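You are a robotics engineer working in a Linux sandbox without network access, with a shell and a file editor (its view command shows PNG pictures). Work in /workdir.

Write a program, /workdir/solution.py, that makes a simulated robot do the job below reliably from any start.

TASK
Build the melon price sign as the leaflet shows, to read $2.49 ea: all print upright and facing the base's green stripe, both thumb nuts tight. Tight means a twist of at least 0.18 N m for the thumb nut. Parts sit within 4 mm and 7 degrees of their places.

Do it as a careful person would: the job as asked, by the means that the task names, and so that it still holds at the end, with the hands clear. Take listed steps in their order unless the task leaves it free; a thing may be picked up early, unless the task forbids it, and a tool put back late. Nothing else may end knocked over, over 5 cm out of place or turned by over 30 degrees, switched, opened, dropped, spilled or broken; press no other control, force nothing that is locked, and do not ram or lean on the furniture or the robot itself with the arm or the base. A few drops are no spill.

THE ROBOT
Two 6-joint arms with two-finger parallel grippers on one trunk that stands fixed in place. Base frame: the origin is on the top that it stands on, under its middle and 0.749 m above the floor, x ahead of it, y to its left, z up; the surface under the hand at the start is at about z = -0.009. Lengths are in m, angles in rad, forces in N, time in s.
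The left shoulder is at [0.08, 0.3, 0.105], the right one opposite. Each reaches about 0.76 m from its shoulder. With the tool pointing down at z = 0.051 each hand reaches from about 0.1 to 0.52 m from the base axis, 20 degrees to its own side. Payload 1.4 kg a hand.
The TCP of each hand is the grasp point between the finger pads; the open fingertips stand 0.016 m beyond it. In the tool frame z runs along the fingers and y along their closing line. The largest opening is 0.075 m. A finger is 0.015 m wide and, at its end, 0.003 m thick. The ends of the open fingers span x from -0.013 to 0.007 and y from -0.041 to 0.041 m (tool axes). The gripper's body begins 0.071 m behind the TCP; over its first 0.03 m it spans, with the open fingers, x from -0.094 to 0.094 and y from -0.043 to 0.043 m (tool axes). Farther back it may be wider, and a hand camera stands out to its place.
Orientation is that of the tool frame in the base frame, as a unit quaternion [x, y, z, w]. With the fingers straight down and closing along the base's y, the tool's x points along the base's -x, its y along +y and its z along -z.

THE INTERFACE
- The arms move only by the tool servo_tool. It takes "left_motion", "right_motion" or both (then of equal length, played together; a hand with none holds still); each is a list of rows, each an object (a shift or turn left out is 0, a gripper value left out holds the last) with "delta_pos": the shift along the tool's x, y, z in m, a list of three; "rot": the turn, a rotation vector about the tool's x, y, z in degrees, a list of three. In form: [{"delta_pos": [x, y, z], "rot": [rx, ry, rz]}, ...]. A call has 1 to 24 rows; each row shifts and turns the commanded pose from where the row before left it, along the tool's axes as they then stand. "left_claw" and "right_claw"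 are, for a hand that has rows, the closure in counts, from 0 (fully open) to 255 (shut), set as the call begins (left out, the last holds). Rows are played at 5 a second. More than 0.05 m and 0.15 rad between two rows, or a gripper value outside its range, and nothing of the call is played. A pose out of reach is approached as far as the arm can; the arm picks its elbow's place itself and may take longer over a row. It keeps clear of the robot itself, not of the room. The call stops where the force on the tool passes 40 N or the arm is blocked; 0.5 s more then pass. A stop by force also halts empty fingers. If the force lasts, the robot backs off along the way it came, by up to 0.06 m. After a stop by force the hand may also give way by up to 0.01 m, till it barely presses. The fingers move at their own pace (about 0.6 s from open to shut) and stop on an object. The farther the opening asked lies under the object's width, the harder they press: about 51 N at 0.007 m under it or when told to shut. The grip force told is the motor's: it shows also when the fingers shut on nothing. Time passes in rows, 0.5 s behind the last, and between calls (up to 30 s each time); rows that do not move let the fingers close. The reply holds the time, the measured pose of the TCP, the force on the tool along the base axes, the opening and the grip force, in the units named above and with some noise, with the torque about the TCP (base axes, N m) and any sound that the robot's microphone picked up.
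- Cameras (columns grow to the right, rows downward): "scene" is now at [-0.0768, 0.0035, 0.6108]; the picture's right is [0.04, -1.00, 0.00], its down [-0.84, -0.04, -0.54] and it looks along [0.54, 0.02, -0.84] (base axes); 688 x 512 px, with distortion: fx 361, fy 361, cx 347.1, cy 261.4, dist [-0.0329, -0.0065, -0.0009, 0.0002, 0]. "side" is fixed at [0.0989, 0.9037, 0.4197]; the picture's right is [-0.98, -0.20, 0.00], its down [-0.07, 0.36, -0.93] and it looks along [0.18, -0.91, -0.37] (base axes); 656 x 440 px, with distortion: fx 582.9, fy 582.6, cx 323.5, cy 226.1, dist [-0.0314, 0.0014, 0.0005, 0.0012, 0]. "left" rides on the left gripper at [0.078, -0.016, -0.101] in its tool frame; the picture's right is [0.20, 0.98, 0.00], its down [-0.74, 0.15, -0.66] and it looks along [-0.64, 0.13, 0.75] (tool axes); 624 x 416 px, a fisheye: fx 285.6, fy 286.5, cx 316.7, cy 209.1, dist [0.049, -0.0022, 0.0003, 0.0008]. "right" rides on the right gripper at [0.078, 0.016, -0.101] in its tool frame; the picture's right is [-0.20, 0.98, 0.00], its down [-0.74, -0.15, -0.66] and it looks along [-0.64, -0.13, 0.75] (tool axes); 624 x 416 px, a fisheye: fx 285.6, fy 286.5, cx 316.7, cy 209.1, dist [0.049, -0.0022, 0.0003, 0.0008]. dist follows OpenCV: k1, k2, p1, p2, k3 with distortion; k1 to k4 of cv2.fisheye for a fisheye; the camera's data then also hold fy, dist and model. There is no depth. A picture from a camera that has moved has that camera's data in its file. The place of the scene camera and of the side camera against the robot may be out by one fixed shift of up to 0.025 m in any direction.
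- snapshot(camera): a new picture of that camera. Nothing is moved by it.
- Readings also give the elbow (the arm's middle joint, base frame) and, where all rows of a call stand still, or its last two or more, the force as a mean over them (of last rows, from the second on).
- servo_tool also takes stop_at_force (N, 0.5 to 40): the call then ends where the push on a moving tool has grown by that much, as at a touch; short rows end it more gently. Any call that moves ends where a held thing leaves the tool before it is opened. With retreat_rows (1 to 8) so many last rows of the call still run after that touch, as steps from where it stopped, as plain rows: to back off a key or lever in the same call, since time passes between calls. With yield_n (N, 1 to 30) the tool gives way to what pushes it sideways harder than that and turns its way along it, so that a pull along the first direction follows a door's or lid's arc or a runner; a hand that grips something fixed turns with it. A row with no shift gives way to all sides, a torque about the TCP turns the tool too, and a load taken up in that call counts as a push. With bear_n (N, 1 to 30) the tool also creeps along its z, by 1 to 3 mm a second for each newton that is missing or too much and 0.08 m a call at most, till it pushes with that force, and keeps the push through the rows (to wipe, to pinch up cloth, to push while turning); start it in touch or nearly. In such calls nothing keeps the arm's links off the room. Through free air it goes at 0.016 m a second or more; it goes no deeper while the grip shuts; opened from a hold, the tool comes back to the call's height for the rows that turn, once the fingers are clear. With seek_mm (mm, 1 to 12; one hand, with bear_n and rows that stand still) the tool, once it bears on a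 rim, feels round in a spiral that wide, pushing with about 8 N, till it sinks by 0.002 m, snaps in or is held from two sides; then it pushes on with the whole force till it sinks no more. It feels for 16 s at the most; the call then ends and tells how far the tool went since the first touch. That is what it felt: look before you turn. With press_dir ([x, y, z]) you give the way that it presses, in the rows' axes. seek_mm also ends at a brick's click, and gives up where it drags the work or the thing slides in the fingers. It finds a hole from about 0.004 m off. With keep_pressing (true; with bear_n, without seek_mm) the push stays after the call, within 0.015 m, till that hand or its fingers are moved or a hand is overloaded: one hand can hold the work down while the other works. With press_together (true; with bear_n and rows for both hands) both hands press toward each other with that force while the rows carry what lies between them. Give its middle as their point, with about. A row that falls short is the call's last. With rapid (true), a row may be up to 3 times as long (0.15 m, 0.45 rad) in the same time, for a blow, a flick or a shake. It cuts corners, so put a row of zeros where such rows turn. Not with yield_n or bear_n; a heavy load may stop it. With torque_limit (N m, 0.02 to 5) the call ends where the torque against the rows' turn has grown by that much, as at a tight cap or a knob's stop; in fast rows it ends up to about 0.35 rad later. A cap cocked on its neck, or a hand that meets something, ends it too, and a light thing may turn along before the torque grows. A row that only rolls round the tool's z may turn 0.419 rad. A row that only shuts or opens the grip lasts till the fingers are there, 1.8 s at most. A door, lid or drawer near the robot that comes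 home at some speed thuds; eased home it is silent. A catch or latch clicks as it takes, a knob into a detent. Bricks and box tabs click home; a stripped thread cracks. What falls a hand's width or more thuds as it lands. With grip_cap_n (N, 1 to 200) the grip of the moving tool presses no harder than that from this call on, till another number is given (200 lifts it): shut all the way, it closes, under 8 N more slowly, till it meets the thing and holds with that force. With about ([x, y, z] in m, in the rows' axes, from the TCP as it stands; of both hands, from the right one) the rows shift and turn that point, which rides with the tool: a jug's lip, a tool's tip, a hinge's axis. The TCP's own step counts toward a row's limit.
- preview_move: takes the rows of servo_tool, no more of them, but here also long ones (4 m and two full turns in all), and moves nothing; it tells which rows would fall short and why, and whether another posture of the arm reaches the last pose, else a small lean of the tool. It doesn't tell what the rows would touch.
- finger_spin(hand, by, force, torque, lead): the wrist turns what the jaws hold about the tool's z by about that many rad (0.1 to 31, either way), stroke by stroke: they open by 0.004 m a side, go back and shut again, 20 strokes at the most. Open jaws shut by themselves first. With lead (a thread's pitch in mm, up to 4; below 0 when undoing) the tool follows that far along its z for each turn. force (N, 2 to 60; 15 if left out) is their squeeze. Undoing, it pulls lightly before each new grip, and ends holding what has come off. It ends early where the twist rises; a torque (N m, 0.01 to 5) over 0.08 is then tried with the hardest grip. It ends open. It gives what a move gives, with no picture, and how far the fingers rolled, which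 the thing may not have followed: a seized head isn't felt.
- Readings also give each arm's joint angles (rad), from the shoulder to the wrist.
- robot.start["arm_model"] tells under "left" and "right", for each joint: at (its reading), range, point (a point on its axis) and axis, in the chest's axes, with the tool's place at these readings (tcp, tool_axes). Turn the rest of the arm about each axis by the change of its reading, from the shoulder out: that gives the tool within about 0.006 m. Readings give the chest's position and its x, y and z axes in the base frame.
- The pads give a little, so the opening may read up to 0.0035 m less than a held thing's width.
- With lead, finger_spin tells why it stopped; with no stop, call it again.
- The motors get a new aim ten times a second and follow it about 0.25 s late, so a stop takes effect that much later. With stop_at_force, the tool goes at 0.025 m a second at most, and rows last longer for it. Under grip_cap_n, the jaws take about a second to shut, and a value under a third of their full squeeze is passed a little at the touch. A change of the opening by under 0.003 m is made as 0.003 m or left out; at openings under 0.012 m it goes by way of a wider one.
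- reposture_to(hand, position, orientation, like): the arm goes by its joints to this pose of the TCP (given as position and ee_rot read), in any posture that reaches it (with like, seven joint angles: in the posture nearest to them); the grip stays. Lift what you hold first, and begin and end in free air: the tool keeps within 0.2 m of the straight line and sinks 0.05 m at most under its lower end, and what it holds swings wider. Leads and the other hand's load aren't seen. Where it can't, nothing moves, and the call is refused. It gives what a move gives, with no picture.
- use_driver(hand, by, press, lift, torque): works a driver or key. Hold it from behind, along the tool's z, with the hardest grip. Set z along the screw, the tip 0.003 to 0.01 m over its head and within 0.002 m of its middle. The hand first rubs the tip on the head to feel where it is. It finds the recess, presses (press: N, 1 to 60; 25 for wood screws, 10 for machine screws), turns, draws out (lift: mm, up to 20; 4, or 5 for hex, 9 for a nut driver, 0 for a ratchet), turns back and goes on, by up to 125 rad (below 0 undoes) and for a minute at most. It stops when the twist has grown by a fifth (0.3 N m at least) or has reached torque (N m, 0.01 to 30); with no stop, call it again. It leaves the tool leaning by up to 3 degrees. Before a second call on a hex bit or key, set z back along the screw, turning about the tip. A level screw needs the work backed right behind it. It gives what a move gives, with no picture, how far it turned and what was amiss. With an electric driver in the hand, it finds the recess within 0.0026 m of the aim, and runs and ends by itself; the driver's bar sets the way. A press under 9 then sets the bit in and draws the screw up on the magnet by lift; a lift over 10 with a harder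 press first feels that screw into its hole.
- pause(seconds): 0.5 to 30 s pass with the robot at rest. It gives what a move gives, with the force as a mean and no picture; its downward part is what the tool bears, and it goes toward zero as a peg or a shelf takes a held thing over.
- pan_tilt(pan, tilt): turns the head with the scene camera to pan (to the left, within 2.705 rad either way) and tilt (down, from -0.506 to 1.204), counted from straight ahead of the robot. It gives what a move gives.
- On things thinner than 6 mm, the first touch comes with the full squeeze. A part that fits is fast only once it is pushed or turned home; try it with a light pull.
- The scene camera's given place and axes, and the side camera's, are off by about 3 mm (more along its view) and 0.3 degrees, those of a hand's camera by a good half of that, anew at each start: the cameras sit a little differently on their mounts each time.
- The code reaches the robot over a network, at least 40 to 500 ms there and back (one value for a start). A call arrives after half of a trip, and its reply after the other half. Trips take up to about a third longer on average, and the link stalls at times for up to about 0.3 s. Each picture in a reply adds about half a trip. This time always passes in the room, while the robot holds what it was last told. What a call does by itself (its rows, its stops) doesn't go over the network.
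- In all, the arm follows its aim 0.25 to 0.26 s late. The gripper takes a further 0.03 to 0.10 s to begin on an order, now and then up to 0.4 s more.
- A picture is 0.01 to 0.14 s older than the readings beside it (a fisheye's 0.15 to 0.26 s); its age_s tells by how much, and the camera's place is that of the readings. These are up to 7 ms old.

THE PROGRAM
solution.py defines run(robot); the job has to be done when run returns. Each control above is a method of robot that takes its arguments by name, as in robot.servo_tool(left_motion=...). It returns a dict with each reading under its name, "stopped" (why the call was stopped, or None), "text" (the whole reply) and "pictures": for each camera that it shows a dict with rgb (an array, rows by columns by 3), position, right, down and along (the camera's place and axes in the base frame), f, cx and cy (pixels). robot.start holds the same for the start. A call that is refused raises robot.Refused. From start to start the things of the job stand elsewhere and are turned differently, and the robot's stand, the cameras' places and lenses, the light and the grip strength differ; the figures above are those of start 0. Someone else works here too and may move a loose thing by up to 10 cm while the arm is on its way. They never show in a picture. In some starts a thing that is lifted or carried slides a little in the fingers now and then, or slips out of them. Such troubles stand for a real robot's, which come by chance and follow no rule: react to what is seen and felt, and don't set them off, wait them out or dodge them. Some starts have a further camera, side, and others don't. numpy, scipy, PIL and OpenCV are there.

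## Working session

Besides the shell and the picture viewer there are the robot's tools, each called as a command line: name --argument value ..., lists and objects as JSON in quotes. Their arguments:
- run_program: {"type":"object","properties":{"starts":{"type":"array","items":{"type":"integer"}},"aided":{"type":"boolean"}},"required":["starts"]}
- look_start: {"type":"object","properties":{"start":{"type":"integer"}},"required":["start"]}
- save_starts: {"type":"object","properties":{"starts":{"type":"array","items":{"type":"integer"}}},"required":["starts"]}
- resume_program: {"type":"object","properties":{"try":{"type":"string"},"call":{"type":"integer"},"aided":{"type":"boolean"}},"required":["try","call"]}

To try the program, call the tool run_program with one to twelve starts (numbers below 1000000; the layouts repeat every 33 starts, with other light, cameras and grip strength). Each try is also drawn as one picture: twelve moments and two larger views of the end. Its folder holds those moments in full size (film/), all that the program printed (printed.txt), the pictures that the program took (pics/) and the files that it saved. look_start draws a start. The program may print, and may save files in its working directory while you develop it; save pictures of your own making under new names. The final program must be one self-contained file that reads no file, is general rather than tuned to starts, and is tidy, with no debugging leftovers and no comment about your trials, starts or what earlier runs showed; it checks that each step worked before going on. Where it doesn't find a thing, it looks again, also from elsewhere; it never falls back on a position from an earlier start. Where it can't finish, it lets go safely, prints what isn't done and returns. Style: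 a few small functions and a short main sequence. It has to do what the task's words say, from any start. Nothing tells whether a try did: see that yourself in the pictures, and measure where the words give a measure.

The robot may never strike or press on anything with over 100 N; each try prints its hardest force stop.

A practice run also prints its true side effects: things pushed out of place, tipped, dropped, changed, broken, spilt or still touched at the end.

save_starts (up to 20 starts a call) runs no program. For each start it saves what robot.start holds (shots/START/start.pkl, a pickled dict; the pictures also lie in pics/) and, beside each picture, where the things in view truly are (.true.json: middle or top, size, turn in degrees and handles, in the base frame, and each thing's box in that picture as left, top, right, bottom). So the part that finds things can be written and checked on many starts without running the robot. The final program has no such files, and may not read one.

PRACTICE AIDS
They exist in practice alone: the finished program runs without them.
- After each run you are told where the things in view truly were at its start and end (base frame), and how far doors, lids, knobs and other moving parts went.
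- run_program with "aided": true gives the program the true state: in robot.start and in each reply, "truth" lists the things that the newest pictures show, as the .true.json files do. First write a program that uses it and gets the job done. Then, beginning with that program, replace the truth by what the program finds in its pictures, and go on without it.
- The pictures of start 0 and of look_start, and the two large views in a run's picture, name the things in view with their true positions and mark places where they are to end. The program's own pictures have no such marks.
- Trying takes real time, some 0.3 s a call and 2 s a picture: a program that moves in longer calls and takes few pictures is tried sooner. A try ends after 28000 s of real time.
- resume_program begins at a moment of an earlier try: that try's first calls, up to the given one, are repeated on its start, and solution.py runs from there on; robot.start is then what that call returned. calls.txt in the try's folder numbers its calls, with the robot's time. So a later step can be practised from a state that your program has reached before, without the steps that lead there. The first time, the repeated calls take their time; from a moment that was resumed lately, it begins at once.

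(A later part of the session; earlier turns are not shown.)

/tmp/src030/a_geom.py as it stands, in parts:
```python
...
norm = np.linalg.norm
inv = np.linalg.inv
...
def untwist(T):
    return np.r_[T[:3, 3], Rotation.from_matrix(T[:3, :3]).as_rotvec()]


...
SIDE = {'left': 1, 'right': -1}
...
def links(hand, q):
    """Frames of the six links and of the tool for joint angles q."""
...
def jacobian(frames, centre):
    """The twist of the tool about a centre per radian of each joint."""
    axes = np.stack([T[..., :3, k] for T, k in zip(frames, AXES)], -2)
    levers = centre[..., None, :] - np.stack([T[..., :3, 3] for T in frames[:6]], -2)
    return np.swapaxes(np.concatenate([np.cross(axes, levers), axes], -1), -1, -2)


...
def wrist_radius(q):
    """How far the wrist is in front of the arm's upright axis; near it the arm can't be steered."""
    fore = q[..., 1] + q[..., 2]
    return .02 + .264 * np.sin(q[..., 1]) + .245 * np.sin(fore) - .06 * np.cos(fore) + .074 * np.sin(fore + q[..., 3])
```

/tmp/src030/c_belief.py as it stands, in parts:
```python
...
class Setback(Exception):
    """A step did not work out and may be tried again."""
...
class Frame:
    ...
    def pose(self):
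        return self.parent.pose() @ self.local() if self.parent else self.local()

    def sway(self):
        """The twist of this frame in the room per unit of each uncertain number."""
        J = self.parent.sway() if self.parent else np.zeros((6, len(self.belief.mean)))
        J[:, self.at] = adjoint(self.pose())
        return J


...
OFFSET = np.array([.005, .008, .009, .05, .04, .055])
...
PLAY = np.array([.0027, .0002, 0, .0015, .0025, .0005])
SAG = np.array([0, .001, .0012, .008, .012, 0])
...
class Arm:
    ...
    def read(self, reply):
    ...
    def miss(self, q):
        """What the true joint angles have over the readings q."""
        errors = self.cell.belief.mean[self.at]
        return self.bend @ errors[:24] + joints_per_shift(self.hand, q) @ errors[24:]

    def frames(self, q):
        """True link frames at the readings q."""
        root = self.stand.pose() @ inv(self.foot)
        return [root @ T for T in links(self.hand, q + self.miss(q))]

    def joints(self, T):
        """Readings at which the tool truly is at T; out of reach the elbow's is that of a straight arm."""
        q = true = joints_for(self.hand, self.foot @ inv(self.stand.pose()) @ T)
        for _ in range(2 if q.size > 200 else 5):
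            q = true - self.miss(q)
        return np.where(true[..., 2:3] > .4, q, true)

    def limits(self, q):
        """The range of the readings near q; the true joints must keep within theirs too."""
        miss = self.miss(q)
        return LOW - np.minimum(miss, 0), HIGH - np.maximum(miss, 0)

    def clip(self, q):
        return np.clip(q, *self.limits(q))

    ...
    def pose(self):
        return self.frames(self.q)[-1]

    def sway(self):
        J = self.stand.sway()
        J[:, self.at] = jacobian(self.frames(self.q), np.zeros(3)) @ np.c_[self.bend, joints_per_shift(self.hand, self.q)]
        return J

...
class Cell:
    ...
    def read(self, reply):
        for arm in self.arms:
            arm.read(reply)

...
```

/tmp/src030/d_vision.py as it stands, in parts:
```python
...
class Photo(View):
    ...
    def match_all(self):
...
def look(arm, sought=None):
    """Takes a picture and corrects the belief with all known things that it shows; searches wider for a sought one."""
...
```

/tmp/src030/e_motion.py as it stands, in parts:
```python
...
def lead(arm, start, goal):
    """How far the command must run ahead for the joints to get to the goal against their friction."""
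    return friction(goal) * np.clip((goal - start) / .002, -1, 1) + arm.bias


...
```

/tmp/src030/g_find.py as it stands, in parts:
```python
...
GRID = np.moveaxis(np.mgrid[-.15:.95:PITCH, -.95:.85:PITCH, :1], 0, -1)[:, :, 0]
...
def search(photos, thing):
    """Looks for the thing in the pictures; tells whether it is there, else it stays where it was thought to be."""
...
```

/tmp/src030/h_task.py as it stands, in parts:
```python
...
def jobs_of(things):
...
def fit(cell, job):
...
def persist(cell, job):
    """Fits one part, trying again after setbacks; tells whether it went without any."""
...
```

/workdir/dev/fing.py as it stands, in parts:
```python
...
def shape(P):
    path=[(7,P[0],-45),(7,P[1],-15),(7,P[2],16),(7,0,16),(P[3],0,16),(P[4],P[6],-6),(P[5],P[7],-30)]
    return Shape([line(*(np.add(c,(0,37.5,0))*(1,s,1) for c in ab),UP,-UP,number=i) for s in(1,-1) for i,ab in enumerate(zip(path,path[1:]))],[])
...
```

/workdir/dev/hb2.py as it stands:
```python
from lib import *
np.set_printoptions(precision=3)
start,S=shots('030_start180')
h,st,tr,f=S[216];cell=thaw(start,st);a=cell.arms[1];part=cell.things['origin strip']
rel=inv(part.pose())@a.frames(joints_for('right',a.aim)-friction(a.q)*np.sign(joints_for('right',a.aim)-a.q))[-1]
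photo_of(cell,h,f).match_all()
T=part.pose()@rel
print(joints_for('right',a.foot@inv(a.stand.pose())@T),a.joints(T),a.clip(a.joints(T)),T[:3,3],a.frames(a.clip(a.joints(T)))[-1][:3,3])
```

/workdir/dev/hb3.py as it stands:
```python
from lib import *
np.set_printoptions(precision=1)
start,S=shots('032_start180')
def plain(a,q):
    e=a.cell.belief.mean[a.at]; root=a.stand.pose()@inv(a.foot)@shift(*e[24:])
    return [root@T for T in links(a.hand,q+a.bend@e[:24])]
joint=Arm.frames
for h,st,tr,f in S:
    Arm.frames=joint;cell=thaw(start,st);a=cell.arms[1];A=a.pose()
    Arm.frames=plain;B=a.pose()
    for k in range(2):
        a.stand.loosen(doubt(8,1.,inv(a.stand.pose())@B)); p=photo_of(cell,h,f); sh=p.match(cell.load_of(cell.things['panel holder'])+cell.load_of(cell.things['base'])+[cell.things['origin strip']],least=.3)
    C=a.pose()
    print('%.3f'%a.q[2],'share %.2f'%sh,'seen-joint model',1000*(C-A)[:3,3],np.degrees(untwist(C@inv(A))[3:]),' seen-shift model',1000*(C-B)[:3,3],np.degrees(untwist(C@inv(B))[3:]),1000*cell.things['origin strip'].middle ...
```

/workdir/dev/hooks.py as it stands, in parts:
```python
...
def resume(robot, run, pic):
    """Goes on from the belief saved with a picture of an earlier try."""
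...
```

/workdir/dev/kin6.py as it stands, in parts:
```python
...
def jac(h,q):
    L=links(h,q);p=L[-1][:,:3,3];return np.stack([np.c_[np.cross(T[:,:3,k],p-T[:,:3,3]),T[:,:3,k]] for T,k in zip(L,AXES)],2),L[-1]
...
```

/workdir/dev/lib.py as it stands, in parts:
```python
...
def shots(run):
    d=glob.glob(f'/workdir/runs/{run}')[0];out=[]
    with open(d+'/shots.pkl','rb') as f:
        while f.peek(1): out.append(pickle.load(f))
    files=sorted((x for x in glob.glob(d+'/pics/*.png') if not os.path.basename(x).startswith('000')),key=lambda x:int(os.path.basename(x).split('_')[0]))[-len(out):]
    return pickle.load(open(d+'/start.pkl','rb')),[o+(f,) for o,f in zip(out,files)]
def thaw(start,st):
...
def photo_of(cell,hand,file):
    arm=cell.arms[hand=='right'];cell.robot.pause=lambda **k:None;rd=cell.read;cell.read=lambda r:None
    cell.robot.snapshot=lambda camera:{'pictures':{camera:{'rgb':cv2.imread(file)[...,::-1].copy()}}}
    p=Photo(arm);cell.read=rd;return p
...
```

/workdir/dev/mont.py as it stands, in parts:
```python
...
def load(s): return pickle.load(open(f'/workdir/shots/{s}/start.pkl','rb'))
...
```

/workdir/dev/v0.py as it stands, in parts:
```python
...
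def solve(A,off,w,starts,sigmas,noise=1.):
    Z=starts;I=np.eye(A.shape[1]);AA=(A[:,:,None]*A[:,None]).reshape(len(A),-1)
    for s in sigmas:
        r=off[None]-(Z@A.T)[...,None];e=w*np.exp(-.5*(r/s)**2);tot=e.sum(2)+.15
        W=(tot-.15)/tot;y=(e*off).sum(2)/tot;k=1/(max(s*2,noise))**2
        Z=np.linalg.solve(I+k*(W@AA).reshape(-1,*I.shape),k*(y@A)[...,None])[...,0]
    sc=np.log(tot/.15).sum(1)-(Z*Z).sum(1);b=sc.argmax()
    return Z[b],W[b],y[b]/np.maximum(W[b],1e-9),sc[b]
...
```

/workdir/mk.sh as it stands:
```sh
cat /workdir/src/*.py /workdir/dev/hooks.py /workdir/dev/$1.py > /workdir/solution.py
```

```bash
cd /workdir && ./ed <<'E'
@@ e sub
    move, ahead = untwist(inv(arm.pose()) @ T), lead(arm, arm.q, arm.joints(T))
==
    if norm((arm.frames(arm.clip(arm.joints(T)))[-1] - T)[:3, 3]) > .008:
        raise Setback(f'the {arm.hand} arm is at the end of its reach')
    move, ahead = untwist(inv(arm.pose()) @ T), lead(arm, arm.q, arm.joints(T))
@@ c sub
        low, high = self.limits(q)
        return np.min([(q - low).min(-1), (high - q).min(-1), q[..., 2] - .5, 8 * (wrist_radius(q) - .05)], 0)
==
        low, high = self.limits(q)
        return np.min([(q - low).min(-1), (high - q).min(-1), (q - low)[..., 2] - .2, 8 * (wrist_radius(q) - .05)], 0)
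@@ c sub
            self.aim = links(self.hand, self.q)[-1] if path[-1] is here else self.aim
==
            self.aim = links(self.hand, self.q)[-1] if path[-1] is here else self.aim
            self.aim_doubt = np.eye(6) * .02 ** 2
E
cat > dev/m4.py <<'E'
def run(robot):
    cell = resume(robot, '030_start180', 216); cell.things['base'].unread = ()
    cell.top = np.ones(GRID.shape[:2], np.uint8)
    look(cell.arms[1], cell.things['origin strip'])
    persist(cell, jobs_of(cell.things)[7])
E
bash mk.sh m4; grep -h "moved ARM" runs/030*/log.txt; grep -h LEAN runs/030*/log.txt | awk '{printf "%s ", $3} END{print ""}'
```

```text
 812    moved ARM [143.8 196.9  79.3 200.2] [ -1.3  -6.7   4.3  48.4 -17.8  12.2]
1314    moved ARM [40.5 67.5 34.1 67.1] [-8.8  4.6  5.9 -6.7 -9.2 11.9]
 646    moved ARM [ 82.3 136.   32.1 138.7] [-23.4  11.5  -3.8 -10.3   8.4   1.8]
1524    moved ARM [ 79.  145.2  49.5 135.6] [ -7.3   0.8 -20.3 -15.4  10.1  -5.2]
1566    moved ARM [36.7 68.3 16.5 69.7] [  2.9   8.7 -11.   -4.7  -2.7   1.5]
2810    moved ARM [135.6 190.5  65.6 170. ] [-18.8  17.6 -22.5  -8.2   1.6   3.6]
3152    moved ARM [ 67.2 149.6  54.8 139.9] [  3.9   0.4   4.   -0.  -35.  -19.3]
 719    moved ARM [141.2 265.7  68.8 258.1] [-17.4  -6.7   4.8  -1.3  12.   10.9]
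2513    moved ARM [206.  291.6  89.2 291.4] [-17.   -5.   11.5 -11.1  -8.2  12.4]
-1.44 -1.42 -1.42 -1.41 -1.42 -0.26 0.34 0.09 0.14 0.63 0.65 -0.77 0.55 -0.74 1.86 1.79 1.75 1.73 1.67 0.31 1.66 1.42 1.41 1.23 1.22 -0.44 -0.35 1.30 1.07 0.99 0.99 0.99 -2.13 -1.73 -1.39 -1.46 -1.31 0.30 -1.58 -1.53 -1.47 -1.37 -1.36 1.09 1.43 1.34 1.25 1.16 1.08 1.33 1.21 1.20 0.96 0.93 
```

resume_program --try "030_start180" --call 726

```text
start 180: the program ran to its end; ended at 1021 s after 144 calls; force stops 0; side effects: none; picture: runs/033_start180/film.png
truly, at the start (base frame, m): sign base middle [0.293, 0.004, 0.007], turned -79.0 degrees; nine tile middle [0.202, 0.407, 0.035], turned -95.0 degrees; dollar tile middle [0.197, 0.353, 0.035], turned -95.0 degrees; two tile middle [0.188, 0.246, 0.035], turned -95.0 degrees; each tile middle [0.267, 0.347, 0.067], turned -95.0 degrees; four tile middle [0.262, 0.294, 0.067], turned -95.0 degrees; grooved post middle [0.353, 0.387, 0.083], turned -82.0 degrees; grooved post middle [0.362, 0.327, 0.083], turned -82.0 degrees; origin strip middle [0.614, -0.246, 0.004], turned 82.0 degrees; name panel middle [0.369, -0.296, 0.022], turned -74.0 degrees; cross bar middle [0.155, -0.115, 0.001], turned -88.0 degrees; melon topper middle [0.384, 0.177, 0.032], turned -82.0 degrees; star topper middle [0.372, 0.258, 0.043], turned -82.0 degrees; thumb nut middle [0.236, 0.172, 0.002], turned -156.0 degrees; thumb nut middle [0.116, 0.117, 0.002], turned 86.0 degrees; panel holder middle [0.345, -0.303, 0.002], turned -74.0 degrees
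truly, at the end (base frame, m): sign base middle [0.293, 0.004, 0.007], turned -79.0 degrees; nine tile middle [0.301, -0.037, 0.041], turned -78.0 degrees; dollar tile middle [0.277, 0.084, 0.041], turned -79.0 degrees; two tile middle [0.285, 0.044, 0.041], turned -78.0 degrees; each tile middle [0.309, -0.077, 0.041], turned -79.0 degrees; four tile middle [0.293, 0.004, 0.041], turned -79.0 degrees; grooved post middle [0.315, -0.11, 0.083], turned 101.0 degrees; grooved post middle [0.27, 0.117, 0.083], turned -79.0 degrees; origin strip middle [0.293, 0.003, 0.085], turned -79.0 degrees; name panel middle [0.369, -0.296, 0.022], turned -74.0 degrees; cross bar middle [0.155, -0.115, 0.001], turned -88.0 degrees; melon topper middle [0.384, 0.177, 0.032], turned -82.0 degrees; star topper middle [0.372, 0.258, 0.043], turned -82.0 degrees; thumb nut middle [0.236, 0.172, 0.002], turned -156.0 degrees; thumb nut middle [0.116, 0.117, 0.002], turned 86.0 degrees; three tile middle [0.258, 0.24, 0.067], turned -95.0 degrees
```

```bash
cd /workdir/dev && cat > ma.py <<'E'
from lib import *
import re
for d in sorted(glob.glob('/workdir/runs/'+sys.argv[1])):
    L=open(d+'/log.txt').read().split('\n');S=None
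    for i,l in enumerate(L):
        if 'moved ARM' in l:
            m=next(re.search(r' pic (\d+)',x) for x in L[i:] if ' pic ' in x)
            if S is None: start,S=shots(os.path.basename(d))
            h,st,tr,f=S[int(m[1])-1];cell=thaw(start,st);a=cell.arms[h=='right'];A=a.camera.pose();e=cell.belief.mean[a.at]
            photo_of(cell,h,f).match_all();B=a.camera.pose()
            print(d[-3:],m[1],h[0],'q',a.q,'miss',a.miss(a.q),'wr %.2f'%wrist_radius(a.q),'shift',1000*e[24:],'cam',1000*(B-A)[:3,3],np.degrees(untwist(B@inv(A))[3:]))
E
python ma.py "030*"
```

```text
161 161 r q [-0.64 -0.73  2.75  0.85  0.96 -0.81] miss [ 0.13  0.02  0.02 -0.04 -0.08 -0.15] wr 0.11 shift [23.67  4.48 -3.41] cam [-6.02  2.23  0.6 ] [-0.04  1.6   0.29]
167 316 r q [-0.42  0.51  1.49  0.59 -0.5  -0.72] miss [ 0.01  0.06 -0.03  0.05 -0.01  0.01] wr 0.44 shift [10.51  1.48 -4.45] cam [-2.82 -4.56 -3.85] [-0.47  0.82 -0.21]
168 157 r q [0.48 0.7  0.87 1.19 0.81 0.86] miss [ 0.   -0.11  0.22 -0.23 -0.    0.02] wr 0.46 shift [-28.36   1.73   2.71] cam [ 8.05 -6.45 -3.37] [ 0.47  0.01 -0.98]
168 383 r q [-0.34  0.8   0.83  1.4   0.07  1.62] miss [-0.02 -0.12  0.22 -0.21  0.01  0.06] wr 0.47 shift [-26.84   1.49   4.9 ] cam [ 2.55 -1.71 -2.88] [ 0.25 -1.   -0.71]
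168 384 r q [-0.3   0.71  1.2   1.24 -0.69 -1.44] miss [-0.01 -0.09  0.16 -0.18  0.01  0.07] wr 0.44 shift [-26.17   1.51   5.79] cam [ 3.57 -0.01 -0.78] [-0.27 -0.22  0.19]
168 568 r q [0.42 0.77 0.81 1.51 0.41 1.09] miss [ 0.   -0.1   0.17 -0.19  0.    0.03] wr 0.45 shift [-25.97   0.76   5.34] cam [ 8.2  -4.34 -1.46] [ 0.33 -0.64 -0.84]
168 632 l q [-1.07  0.31  1.32  0.64 -0.35 -0.4 ] miss [ 0.02 -0.03  0.04  0.   -0.07  0.08] wr 0.41 shift [ 0.88 10.5   0.73] cam [-0.35 -0.49 -1.38] [-0.37  0.36 -1.74]
169 170 l q [-0.96  1.01  0.68  0.9  -0.81  0.98] miss [ 0.02  0.1  -0.14  0.19 -0.01 -0.01] wr 0.53 shift [18.79  6.31 -6.13] cam [-7.77 -4.71  1.09] [ 0.22 -0.03 -0.28]
169 506 l q [-0.95  1.02  0.73  1.08 -1.09  1.03] miss [ 0.02  0.12 -0.16  0.23 -0.02 -0.04] wr 0.52 shift [21.47  2.2  -2.75] cam [-6.65 -3.27  0.17] [-0.04  0.62 -0.74]
```

```bash
cd /workdir/dev && grep -l "kin_" *.py; for f in $(grep -l "kin_" *.py); do echo "## $f"; cat $f; done | head -120; grep -v "moved leaflet" ../runs/033_start180/log.txt | sed 's/  */ /g' | cut -c1-140 | head -14
```

```text
kin1.py
kin2.py
kin3.py
kin4.py
kin5.py
kin6.py
kin7.py
## kin1.py
from lib import *
def collect(run):
    start,S=shots(run);lastq={};out=[]
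    for n,(h,st,tr,f) in enumerate(S,1):
        q=st['arms'][h=='right']['q'];far=norm(q-lastq.get(h,q))>.3;lastq[h]=q
        if not far or n<3: continue
        if n<17: st=dict(S[17][1],arms=st['arms'])
        elif abs(q[1]+.3)+abs(q[2]-1.45)<.06: continue
        cell=thaw(start,st);p=photo_of(cell,h,f);a=p.arm;b=cell.belief
        roots=[t for t in cell.things.values() if t.parent is cell.table and t.shape in(BASE,TILE_HOLDER,PANEL_HOLDER,POST_HOLDER,BAR,LEAFLET)]
        a.camera.loosen(doubt(4,1.2));[t.loosen(doubt([1,1,0],[0,0,.3])) for t in roots]
        if p.match([x for t in roots for x in cell.load_of(t)])<.55: continue
        keep=b.mean,b.cov
        for t in roots:
            b.mean,b.cov=keep;a.camera.loosen(doubt(1,.3))
            if p.match(cell.load_of(t))<.6: continue
            *_,num,_,H=p.edges(cell.load_of(t));H=H[:,a.camera.at];I=H.T/(.3+.1*np.bincount(num)[num])@H+np.diag([1e2]*3+[1]*3)
            C=inv(I)+np.diag([.0005]*3+[.002]*3)**2
            out.append(dict(n=n,h=h,q=a.q,bend=a.bend,name=t.name,rel=inv(t.pose())@a.camera.pose(),W=np.linalg.cholesky(inv(C)).T,pose=t.pose(),mount=a.camera.rest))
    pickle.dump(out,open(f'/tmp/kin_{run}.pkl','wb'));return len(out)
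if __name__=='__main__':
    from multiprocessing import Pool
    print(Pool(2).map(collect,[os.path.basename(r) for a in sys.argv[1:] for r in glob.glob('/workdir/runs/'+a)]))
## kin2.py
from lib import *
from scipy.optimize import least_squares
def tw(d):
    T=shift(*np.moveaxis(d[...,:3],-1,0));T[...,:3,:3]=Rotation.from_rotvec(d[...,3:]).as_matrix();return T
def fit(f,extra):
    D=pickle.load(open(f,'rb'));names=sorted({d['name'] for d in D});P0=np.array([next(d['pose'] for d in D if d['name']==n) for n in names]);G=[]
    for h in SIDE:
        E=[d for d in D if d['h']==h];g={k:np.array([d[k] for d in E]) for k in E[0]};g['i']=[names.index(x) for x in g['name']]
        X=extra(g['q']);g['B']=np.concatenate([g['bend'][:,:,:6]*OFFSET*1.5,g['bend'][:,:,12:]*np.r_[PLAY,SAG]]+[x[:,:,None]*np.eye(6) for x in X],2);g['b']=g['bend'][:,:,12:]@np.r_[PLAY,SAG];G.append(g)
    k=G[0]['B'].shape[2]+12
    def res(z,raw=False):
        t=z[2*k+1:].reshape(-1,3)*[.01,.01,.03];P=shift(z=z[2*k]*.004)@P0@shift(t[:,0],t[:,1])@turn('z',t[:,2]);R=[]
        for j,(h,g) in enumerate(zip(SIDE,G)):
            x=z[j*k:j*k+k];foot=shift(.06,.3*SIDE[h])
            C=foot@turn('y',-.015)@tw(doubt([7,3,1.5],[.3,.5,.2])@x[:6])@inv(foot)@links(h,g['q']+g['b']+g['B']@x[12:])[-1]@g['mount']@tw(doubt([1.3,1.3,2],.2)@x[6:12])
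            E=inv(P[g['i']]@g['rel'])@C;r=(g['W']@np.c_[E[:,:3,3],Rotation.from_matrix(E[:,:3,:3]).as_rotvec()][...,None])[...,0];s=(r**2).sum(1)+1e-9
            R.append(r*np.sqrt(20*np.log1p(s/20)/s)[:,None])
        return np.r_[np.vstack(R).ravel(),z]
    o=least_squares(res,np.zeros(2*k+1+3*len(names)),max_nfev=40);return 2*o.cost,o.x[:2*k].reshape(2,-1,6),len(D)
M=dict(none=lambda q:[],lin=lambda q:[.03*q],sc=lambda q:[.03*np.sin(q),.03*np.cos(q)],sc2=lambda q:[.02*np.sin(2*q),.02*np.cos(2*q)],all=lambda q:[.03*q,.03*np.sin(q),.03*np.cos(q),.02*np.sin(2*q),.02*np.cos(2*q)])
if __name__=='__main__':
  for f in sorted(glob.glob('/tmp/kin_*.pkl')):
    o={k:fit(f,m) for k,m in M.items()};print(f[-7:-4],o['lin'][2],{k:round(v[0]) for k,v in o.items()})
    for x in o['lin'][1]: print('    ',(x[2]*OFFSET*1500).round(),(x[5]*30).round())
## kin3.py
s=open('kin2.py').read().replace("            R.append(r*np","            if raw: rep(h,g,r,C)\n            R.append(r*np").replace("return 2*o.cost","res(o.x,True);return 2*o.cost").split("if __name__")[0]
exec(s)
def rep(h,g,r,C):
    for n in np.unique(g['n']):
        m=(g['n']==n)&(g['name']!='leaflet')
        if not 70<(r[m]**2).sum()<5000: continue
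        q=g['q'][m][0];J=np.stack([adjoint(inv(C[m][0])@T)[:,3+k] for T,k in zip(links(h,q),AXES)],1);A=(g['W'][m]@J).reshape(-1,6);y=-r[m].ravel()
        e=A.T@y/(A*A).sum(0);left=((y[:,None]-A*e)**2).sum(0);j=left.argmin()
        print(' ',n,h[0],m.sum(),q,'chi %d -> %d joint %d by %.0f'%(y@y,left[j],j,e[j]*1000),'load',np.diag(g['bend'][m][0][:,18:])[3:],(np.linalg.solve(A.T@A+np.eye(6)/.02**2,A.T@y)*1000).round())
for n in sys.argv[1:]: print(n);fit(f'/tmp/kin_018_start{n}.pkl',M['none'])
## kin4.py
s=open('kin2.py').read().split("if __name__")[0]
s=s.replace("@links(h,g['q']+g['b']+g['B']@x[12:])[-1]","@tool(h,g,x)").replace("    D=pickle.load(open(f,'rb'));","    D=[d for d in pickle.load(open(f,'rb')) if d['n']!=17 and d['n']<(143 if '102' in f else 120 if '104' in f else 999) and d['name']!='leaflet'];")
s=s.replace("return 2*o.cost,","return (2*o.cost,P0[0,:2,3]*1000+o.x[2*k+1:2*k+3]*10),")
exec(s)
def tool(h,g,x):
    q=g['q']+g['b']+g['B']@x[12:];T=links(h,q)[-1];T0=links(h,q-x[12:18]*OFFSET*1.5*[0,0,0,1,1,1])[-1]
    T[:,:3,3]+=AL*(T0-T)[:,:3,3];return T
for n in sys.argv[1:]:
    for AL in (0,.5,.8,1):
        c,x,_=fit(f'/tmp/kin_018_start{n}.pkl',M['none']);print(n,AL,round(c[0]),c[1].round(),[(y[0,:3]*[7,3,1.5]).round().astype(int).tolist()+(y[2]*OFFSET*1500).round().astype(int).tolist() for y in x])
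## kin5.py
s=open('kin4.py').read().split("def tool")[0].replace("exec(s)","s=s.replace('[7,3,1.5]','[15,8,4]');exec(s)");exec(s)
def tool(h,g,x):
    L=links(h,g['q']+g['b']+g['B']@x[12:]);T=L[-1]
    for j in range(6): T[:,:3,3]+=L[j][:,:3,:3]@(x[30+3*j:33+3*j]*SG[j])
    return T
for n in sys.argv[1:]:
    o=[]
    for SG in [np.zeros(6)]+list(np.eye(6)[:5]*.008)+[np.r_[[.006]*5,0]]:
        c,x,_=fit(f'/tmp/kin_018_start{n}.pkl',lambda q:[0*q]*3);o.append(round(c[0]))
    print(n,o,c[1].round())
    for y in x: print('   ',(y[0,:3]*[15,8,4]).round().astype(int),(y[2]*OFFSET*1500).round().astype(int),*(y[5:].reshape(6,3)[:5]*6).round().astype(int))
## kin6.py
s=open('kin4.py').read().split("def tool")[0].replace("exec(s)","s=s.replace('[7,3,1.5]','[2,2,1.5]');exec(s)");exec(s)
def jac(h,q):
    L=links(h,q);p=L[-1][:,:3,3];return np.stack([np.c_[np.cross(T[:,:3,k],p-T[:,:3,3]),T[:,:3,k]] for T,k in zip(L,AXES)],2),L[-1]
def tool(h,g,x):
    q=g['q']+g['b']+g['B']@x[12:];sh=x[30:33]*[.015,.008,.004]
    if LAM is None: return shift(*sh)@links(h,q)[-1]
    J,_=jac(h,g['q']);Jt=np.swapaxes(J,1,2);d=(Jt@inv(J@Jt+LAM**2*np.eye(6)))[:,:,:3]@sh
    for _ in range(IT): J,_=jac(h,g['q']+AT*d);Jt=np.swapaxes(J,1,2);d=(Jt@inv(J@Jt+LAM**2*np.eye(6)))[:,:,:3]@sh
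    return links(h,q+d)[-1]
if __name__=='__main__':
  for n in sys.argv[1:]:
    for IT,AT in((0,0),(2,.5),(2,1)):
      o=[]
      for LAM in (None,.01,.02,.04,.07)[IT//2:]:
        c,x,_=fit(f'/tmp/kin_018_start{n}.pkl',lambda q:[0*q]);o.append((round(c[0]),round(c[1][0])))
      print(n,AT,o)
## kin7.py
exec(open('kin6.py').read().split("def tool(h,g,x):\n")[0])
J0=jac('left',np.array([[0,.45,1.28,1.43,0,0]]))[0][0,:3]
def tool(h,g,x):
    q=g['q']+g['b']+g['B']@x[12:];sh=x[30:33]*.004-J0[:,3:]@(x[15:18]*OFFSET[3:]*1.5)*[1,1,Z]
    J,_=jac(h,g['q']);J=J*np.array([1,1,1,RHO,RHO,RHO])[:,None];Jt=np.swapaxes(J,1,2);d=(Jt@inv(J@Jt+LAM**2*np.eye(6)))[:,:,:3]@sh
    return links(h,q+d)[-1]
for n in sys.argv[1:]:
    o=[]
    for Z,RHO,LAM in ((0,1,.025),(1,.3,.025),(1,.1,.025),(1,1,.015),(1,1,.035),(1,1,.025)):
        c,x,_=fit(f'/tmp/kin_018_start{n}.pkl',lambda q:[0*q]);o.append(round(c[0]))
    print(n,o,c[1].round())
    for y in x: print('   ',(y[0]*[2,2,1.5,5,9,3.5]).round().astype(int),(y[2]*OFFSET*1500).round().astype(int),((1+y[3])*PLAY*1000).round(1),((1+y[4])*SAG*1000).round(1),(y[5,:3]*4).round())
 880 pic 1 r [0.1 0.3 0. ] leaflet:1/13
 880 PLAN origin strip call 728 [('right', [-0.045, 0.011], -15)] 2.88
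 889 moved panel holder [13.8 35.6 10.8 35.6] [-2.7 6.7 0. -0. -0. 16.8]
 889 moved origin strip [15.3 25. 5.6 22.3] [ 3.2 -5.2 0. -2.4 -0.1 7.8]
 889 pic 2 r [-0.2 -0.5 0.9] 
 894 pic 3 r [ 1.4 -0.9 1.1] 
 898 pic 4 r [ 0.6 -0.8 0.6] 
 902 pic 5 r [ 0.5 -0.4 0.7] 
 907 GRIP 3.50
 911 pic 6 r [-0.3 -0.7 0.1] instrip:20/20
 911 PLAN origin strip call 756 [('right', [-0.044, 0.01], -16)] 0.26
 922 pic 7 r [-2.2 1.1 -0.6] base:14/14 instrip:18/20
 922 .. [-2.5 1.6 18.6] [-2.1 0.5 19.1] [2.0, 3.6, 2.4]
 930 pic 8 r [-0.2 0. -0.1] base:12/12 instrip:17/20
```

```bash
cd /workdir/dev && timeout 570 python kin1.py 030_start161 030_start168 030_start169 030_start180 2>&1 | tail -3
```

```text
    raise self._value
ValueError: need at least one array to concatenate
```

```bash
cd /workdir/dev && cat > kin8.py <<'E'
exec(open('kin6.py').read().split("def tool(h,g,x):\n")[0])
J0=jac('left',np.array([[0,.45,1.28,1.43,0,0]]))[0][0,:3]
def tool(h,g,x):
    RHO,LAM,AT,CAP=OPT
    q=g['q']+g['b']+g['B']@x[12:];sh=x[30:33]*.005-J0[:,3:]@(x[15:18]*OFFSET[3:]*1.5)*[1,1,0];d=0
    for _ in range(1+2*bool(AT)):
        J,_=jac(h,g['q']+AT*d);J=J*np.array([1,1,1,RHO,RHO,RHO])[:,None];Jt=np.swapaxes(J,1,2);d=(Jt@inv(J@Jt+LAM**2*np.eye(6)))[:,:,:3]@sh
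    if CAP: d=d/np.maximum(1,np.abs(d).max(1)/CAP)[:,None]
    return links(h,q+d)[-1]
def job(n):
    global OPT;o=[]
    for OPT in eval(sys.argv[1]):
        c,x,k=fit(f'/tmp/kin_030_start{n}.pkl',lambda q:[0*q]);o.append(round(c[0]))
    print(n,k,o,flush=True)
if __name__=='__main__':
    from multiprocessing import Pool
    Pool(2).map(job,[161,168,169,180],1)
E
timeout 570 python kin8.py "[(1,.025,0,0),(1,.04,0,0),(1,.06,0,0),(1,.1,0,0),(.3,.025,0,0),(.1,.025,0,0),(1,.025,1,0),(1,.025,0,.15),(1,.025,0,.1)]"
```

```text
168 293 [3435, 3328, 3319, 3477, 3466, 3669, 3492, 2811, 2873]
169 277 [6901, 6933, 6991, 7034, 6929, 7011, 6934, 6771, 6765]multiprocessing.pool.RemoteTraceback: 
"""
Traceback (most recent call last):
  File "/workdir/dev/kin8.py", line 13, in job
    c,x,k=fit(f'/tmp/kin_030_start{n}.pkl',lambda q:[0*q]);o.append(round(c[0]))
          ~~~^^^^^^^^^^^^^^^^^^^^^^^^^^^^^^^^^^^^^^^^^^^^^
  File "<string>", line 6, in fit
FileNotFoundError: [Errno 2] No such file or directory: '/tmp/kin_030_start161.pkl'
"""

The above exception was the direct cause of the following exception:

Traceback (most recent call last):
  File "/workdir/dev/kin8.py", line 17, in <module>
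    Pool(2).map(job,[161,168,169,180],1)
    ~~~~~~~~~~~^^^^^^^^^^^^^^^^^^^^^^^^^
FileNotFoundError: [Errno 2] No such file or directory: '/tmp/kin_030_start161.pkl'
```

```bash
cd /workdir/dev && sed -i "s/if n<17: st=dict(S\[17\]\[1\],arms=st\['arms'\])/if not st['things']: st=dict(next(x[1] for x in S if x[1]['things']),arms=st['arms'])/" kin1.py && timeout 300 python kin1.py 030_start161 030_start180 2>&1 | tail -3; cat > kin8.py <<'E'
exec(open('kin6.py').read().split("def tool(h,g,x):\n")[0])
J0=jac('left',np.array([[0,.45,1.28,1.43,0,0]]))[0][0,:3]
def tool(h,g,x):
    LAM,MODE,CAP=OPT;off=x[12:18]*OFFSET*1.5
    q=g['q']+g['b']+g['B']@x[12:];sh=x[30:33]*.005-J0[:,3:]@off[3:]*[1,1,0]
    J,_=jac(h,g['q']);Jt=np.swapaxes(J,1,2);d=(Jt@inv(J@Jt+LAM**2*np.eye(6)))[:,:,:3]@sh
    if MODE=='max': d=d/np.maximum(1,np.abs(d).max(1)/CAP)[:,None]
    if MODE=='norm': d=d/np.maximum(1,norm(d,axis=1)/CAP)[:,None]
    if MODE=='clip': d=np.clip(d,-CAP,CAP)
    if MODE=='tclip': d=np.clip(d+off,-CAP,CAP)-off
    return links(h,q+d)[-1]
def job(n):
    global OPT;o=[]
    for OPT in eval(sys.argv[1]):
        c,x,k=fit(f'/tmp/kin_030_start{n}.pkl',lambda q:[0*q]);o.append(round(c[0]))
    print(n,k,o,c[1].round(),flush=True)
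if __name__=='__main__':
    from multiprocessing import Pool
    Pool(2).map(job,[161,168,169,180],1)
E
timeout 270 python kin8.py "[(.025,'',0),(.025,'max',.14),(.025,'max',.12),(.025,'norm',.2),(.025,'norm',.15),(.025,'clip',.14),(.025,'tclip',.14),(.01,'max',.12)]"
```

```text
[325, 212]
161 253 [1105, 1041, 1041, 1031, 1037, 1038, 1173, 1038] [258. -40.]
168 293 [3435, 2817, 2828, 2817, 2869, 3471, 3694, 2781] [ 274. -221.]
180 169 [504, 491, 490, 488, 487, 490, 517, 481] [286.   3.]
169 277 [6901, 6762, 6755, 6788, 6784, 6900, 6981, 6673] [ 187. -233.]
```

```bash
cd /workdir/dev && sed -i "s/and d\['name'\]!='leaflet'/and d['name'] not in('leaflet','cross bar')/" kin4.py && timeout 570 python kin8.py "[(.025,'',0)]+[(l,m,c) for l in (.002,.01) for m,c in [('max',.1),('max',.12),('max',.14),('norm',.15),('norm',.175),('norm',.2)]]+[(.02,'max',.12),(.032,'max',.12)]"
```

```text
161 218 [991, 949, 937, 926, 932, 919, 913, 952, 938, 928, 933, 921, 916, 937, 943] [257. -41.]
168 251 [2902, 2286, 2257, 2258, 2325, 2286, 2285, 2290, 2240, 2231, 2308, 2263, 2250, 2256, 2333] [ 275. -220.]
180 138 [443, 421, 421, 423, 421, 419, 420, 423, 422, 424, 422, 421, 421, 426, 434] [285.   2.]
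169 243 [6064, 5881, 5860, 5853, 5890, 5873, 5865, 5888, 5869, 5864, 5900, 5884, 5879, 5909, 6007] [ 187. -234.]
```

```bash
cd /workdir/dev && cat > kin9.py <<'E'
s=open('kin8.py').read().split("def job")[0]; exec(s)
import scipy.optimize
def least_squares(f,*a,**k):
    global O; O=scipy.optimize.least_squares(f,*a,**k); return O
OPT=(.01,'norm',.2)
for n in sys.argv[1:]:
    f=f'/tmp/kin_030_start{n}.pkl';c,x,k=fit(f,lambda q:[0*q])
    D=[d for h in SIDE for d in pickle.load(open(f,'rb')) if d['h']==h and d['n']!=17 and d['name'] not in('leaflet','cross bar')]
    r=(O.fun[:6*len(D)].reshape(-1,6)**2).sum(1)
    for name in sorted({d['name'] for d in D}):
        E=sorted((d['n'],d['h'][0],v) for d,v in zip(D,r) if d['name']==name)
        print(n,name,len(E),'median %.0f'%np.median([e[2] for e in E]),' '.join('%d%s:%d'%e for e in E if e[2]>25))
    for y in x: print('   ',(y[0]*[2,2,1.5,5,9,3.5]).round().astype(int),(y[2]*OFFSET*1500).round().astype(int),((1+y[3])*PLAY*1000).round(1),((1+y[4])*SAG*1000).round(1),(y[5,:3]*5).round())
E
python kin9.py 168 169
```

```text
168 base 81 median 4 612l:58 632l:83
168 panel holder 52 median 2 298r:44 632l:46
168 post holder 69 median 3 612l:46 684r:200 685r:213 686l:214 689r:223
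168 tile holder 49 median 3 
    [-1  1 -1  5  7  0] [  0   2  -3  -9 -39 106] [2.3 0.2 0.  1.4 1.  1. ] [ 0.   0.6  0.4  9.4 15.8  0. ] [ 7. -3.  3.]
    [ 1 -1  0  0  1 -2] [  -7    2   -3 -115    6   56] [ 1.8  0.3  0.   1.5  1.4 -0.1] [ 0.   1.1  1.3  5.2 15.3  0. ] [-1.  1.  4.]
169 base 69 median 5 506l:27
169 panel holder 54 median 5 334l:202 335l:227 337r:223 338r:211 345l:228 395r:219 397r:216 400r:224 402l:211 419r:224 423r:224 447l:229 452l:217 493l:230 504r:226 506l:222 507r:226 523r:227 537r:225 539l:229 551l:225 556l:227
169 post holder 62 median 4 
169 tile holder 58 median 2 
    [-1  1 -1 -2 -6  0] [-1  7  7 91 -8 18] [2.6 0.2 0.  1.5 2.5 1.4] [ 0.   0.9 -0.5  8.8  6.8  0. ] [ 1. -2.  1.]
    [ 1 -1  0 -2  0 -1] [ -5   5  -5   2  22 -43] [2.8 0.5 0.  1.5 2.2 0.6] [ 0.   0.8  1.   6.6 13.8  0. ] [-6.  2.  4.]
```

```bash
cd /workdir && ./ed <<'E'
@@ a span
def joints_per_shift(hand, q):
==
def wrist_radius(q):
==
def joints_per_shift(hand, q, step):
    """Joint changes per shift of the tool along x, y and z; less where this step would take more than 0.2 rad."""
    frames = links(hand, q)
    J = jacobian(frames, frames[-1][..., :3, 3])
    rates = np.linalg.solve(np.swapaxes(J, -1, -2) @ J + .01 ** 2 * np.eye(6), np.swapaxes(J[..., :3, :], -1, -2))
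    return rates / np.maximum(1, norm(rates @ step, axis=-1) / .2)[..., None, None]


@@ c sub
joints_per_shift(self.hand, q) @ errors[24:]
==
joints_per_shift(self.hand, q, errors[24:]) @ errors[24:]
@@ c span
        J = self.stand.sway()
==
        return J

    def balls
==
        J, rates = self.stand.sway(), joints_per_shift(self.hand, self.q, self.cell.belief.mean[self.at[24:]])
        J[:, self.at] = jacobian(self.frames(self.q), np.zeros(3)) @ np.c_[self.bend, rates]
@@ h sub
(.0008 if drawn else .0012)
==
(.0014 if drawn else .002)
E
cd dev; python hb3.py | cut -c1-100; python hb2.py; cd ..; for n in 162 164 167 168 169; do grep -h -B6 SETBACK runs/030_start$n/log.txt | grep -v "moved leaflet" | sed 's/  */ /g' | cut -c1-130; echo ==; done
```

```text
1.126 share 0.86 seen-joint model [-1.9 -1.  -4.5] [-0.4  0.9 -0.1]  seen-shift model [-3.6 -1.  -6.
0.959 share 0.94 seen-joint model [-1.5 -0.7 -8.2] [-0.6  1.5 -0.1]  seen-shift model [-6.8 -1.5 -8.
0.729 share 0.97 seen-joint model [ -2.8  -2.  -11. ] [-0.6  1.  -0.1]  seen-shift model [-14.2  -4.
0.631 share 0.94 seen-joint model [ -1.8  -2.1 -16. ] [-0.8  1.9 -0.2]  seen-shift model [-15.8  -4.
0.533 share 0.96 seen-joint model [ -0.3  -2.6 -25.2] [-1.4  3.9 -0.3]  seen-shift model [-16.8  -5.
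0.378 share 0.95 seen-joint model [ -0.1  -3.8 -25.7] [-1.3  3.5 -0.5]  seen-shift model [-20.4  -7.
0.334 share 0.94 seen-joint model [  0.2  -3.8 -26.1] [-1.3  3.5 -0.5]  seen-shift model [-21.   -7.
0.766 share 0.95 seen-joint model [ -2.1  -5.2 -12.5] [-0.7  1.4 -0.5]  seen-shift model [-12.8  -7.
[ 0.035  1.061  0.562  1.385 -0.18  -1.676] [ 0.028  0.932  0.715  1.226 -0.163 -1.676] [ 0.028  0.932  0.715  1.226 -0.163 -1.676] [ 0.592 -0.268  0.058] [ 0.592 -0.268  0.058]
1060 pic 292 r [ 0. 0. -0.] post2:39/40 base:27/32
1060 .. [-0.6 0. -2.6] [-0.6 0.1 -2.7] [1.2, -1.1, 2.5]
1060 down -13.00
1062 pic 293 l [0.2 0.1 0.2] post2:65/73
1064 pic 294 r [0. 0. 0.] post2:39/39 base:27/32
1064 .. [-0.6 0.1 -2.7] [-0.6 0.2 -2.8] [1.4, -1.1, 3.6]
1064 SETBACK the post 2 does not go in
==
1788 SITS [ -1. 0.9 -23.9] [ -1.2 0.5 -24. ]
1788 PLAN nut 1 call 1159 [('right', [0.0, 0.013], -20)] 4.75
1788 PLAN nut 1 call 1159 [('right', [0.0, 0.013], -20)] 5.04
1788 PLAN nut 1 call 1159 [('right', [0.0, 0.013], -20)] 4.82
1814 pic 364 r [ 0.3 -0.5 0.2] base:13/19 mepanel:5/17 rossbar:5/15 nut1:2/21
1814 SETBACK the nut 1 is not where it was
==
1298 .. [ 0.9 0.3 -48.8] [ 1.8 0. -48.6] [-2.3, -1.0, -2.1]
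1298 SITS [ 0.9 0.3 -48.8] [ 1.8 0. -48.6]
1298 PLAN cross bar call 1023 [('right', [-0.05, 0.009], -40)] 0.82
1314 moved ARM [40.5 67.5 34.1 67.1] [-8.8 4.6 5.9 -6.7 -9.2 11.9]
1314 pic 316 r [-0.7 -5. 4.6] rossbar:18/38
1320 pic 317 r [ 0.5 1. -0.5] rossbar:14/38
1320 SETBACK the cross bar is not where it was
==
1282 SITS [ -1.4 -0. -48.9] [ -0.3 0.1 -48.9]
1282 PLAN cross bar call 1137 [('right', [-0.085, 0.009], 35)] 3.17
1295 pic 348 r [ 0.1 -0.8 -0.2] base:11/20
1300 pic 349 r [-1.6 -0.5 -0.6] base:12/20
1303 pic 350 r [ 0.2 -0.1 -0.2] rossbar:16/41 base:9/15
1308 pic 351 r [ 0.3 -0. 0.2] rossbar:12/41 base:9/12
1308 SETBACK the cross bar is not where it was
--
1371 PLAN cross bar call 1202 [('right', [-0.085, 0.009], 35)] 3.19
1404 pic 365 r [-0.5 -2. -0.8] base:9/19
1409 pic 366 r [ 0.4 0.1 -0.5] base:13/20
1412 moved base [ 6.1 15.8 5.5 15.5] [ 1.2 3.8 0. -0. 0. 5.1]
1412 pic 367 r [0.4 0.1 0. ] rossbar:20/40 base:12/15
1415 pic 368 r [-0. 0.3 -0. ] rossbar:14/41 base:9/11
1415 SETBACK the cross bar is not where it was
--
1762 INSPECT [ 96.8 67.5 75.3 80.4 83.9 88.7 81.3 96.9 100. 73.1]
1762 PLAN nut 1 call 1456 [('right', [0.0, 0.013], -25)] 3.81
1762 PLAN nut 1 call 1456 [('right', [0.0, 0.013], 20), ('T', 0, '')] 3.76
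1762 PLAN nut 1 call 1456 [('right', [0.0, 0.013], -25)] 3.66
1799 pic 445 r [-0.1 0.1 -0.2] base:13/19 nut1:2/21
1799 SETBACK the nut 1 is not where it was
--
3242 .. [-4.4 -1.4 5.9] [-5.1 -1.4 0.3] [-0.8, 1.0, 1.2]
3242 down -9.00
3245 moved cross bar [ 7.2 18.5 6.6 20.4] [ -1.6 -5.2 -0.1 -2.6 -5. -40.8]
3245 pic 668 l [ 0.2 0. -0.1] base:4/4 nut2:11/27 rtopper:27/30
3246 pic 669 r [-0.1 -0. -0. ] base:16/20 rossbar:2/24 ntopper:7/14 rtopper:12/41 leaflet:1/5
3246 .. [-1. 4.9 6.6] [-1.7 6.2 0.8] [0.1, 0.0, 1.7]
3246 SETBACK the star topper drags on its seat
==
1183 pic 319 r [-1.5 0.3 -0.7] 
1189 GRIP 19.50
1194 pic 320 r [ 0.3 -0.3 0.5] rossbar:27/41
1194 PLAN cross bar call 1058 [('right', [-0.087, 0.01], -30)] 0.35
1194 STOP stopped in row 5 (right hand): the held thing left the tool; the commanded pose is now the measured one
1194 stopped in row 5 (right hand): the held thing left the tool; the commanded pose is now the measured one
1197 SETBACK stopped in row 5 (right hand): the held thing left the tool; the commanded pose is now the measured one
==
```

```bash
cd /workdir; ls; wc -l src/*.py; cat dev/dryall.sh; cat mk.sh
```

```text
dev
ed
lg
lk
mk.sh
nut
pics
runs
shots
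solution.py
src
start0
view
   120 src/a_geom.py
   157 src/b_shapes.py
   300 src/c_belief.py
   334 src/d_vision.py
   181 src/e_motion.py
   197 src/f_plan.py
   394 src/g_find.py
   637 src/h_task.py
  2320 total
(python3 dry.py "$1[::2]" > /tmp/dry0.txt 2>&1) & python3 dry.py "$1[1::2]" > /tmp/dry1.txt 2>&1; wait
cat /tmp/dry0.txt /tmp/dry1.txt | grep -o "^[0-9][0-9]* \|!!.*\|.*Error.*" | sed "s/array//g; s/\['fetch', 'plan', 'plan'\]//" | tr '\n' ' ' | sed 's/!!/\n!!/g'
cat /workdir/src/*.py /workdir/dev/hooks.py /workdir/dev/$1.py > /workdir/solution.py
```

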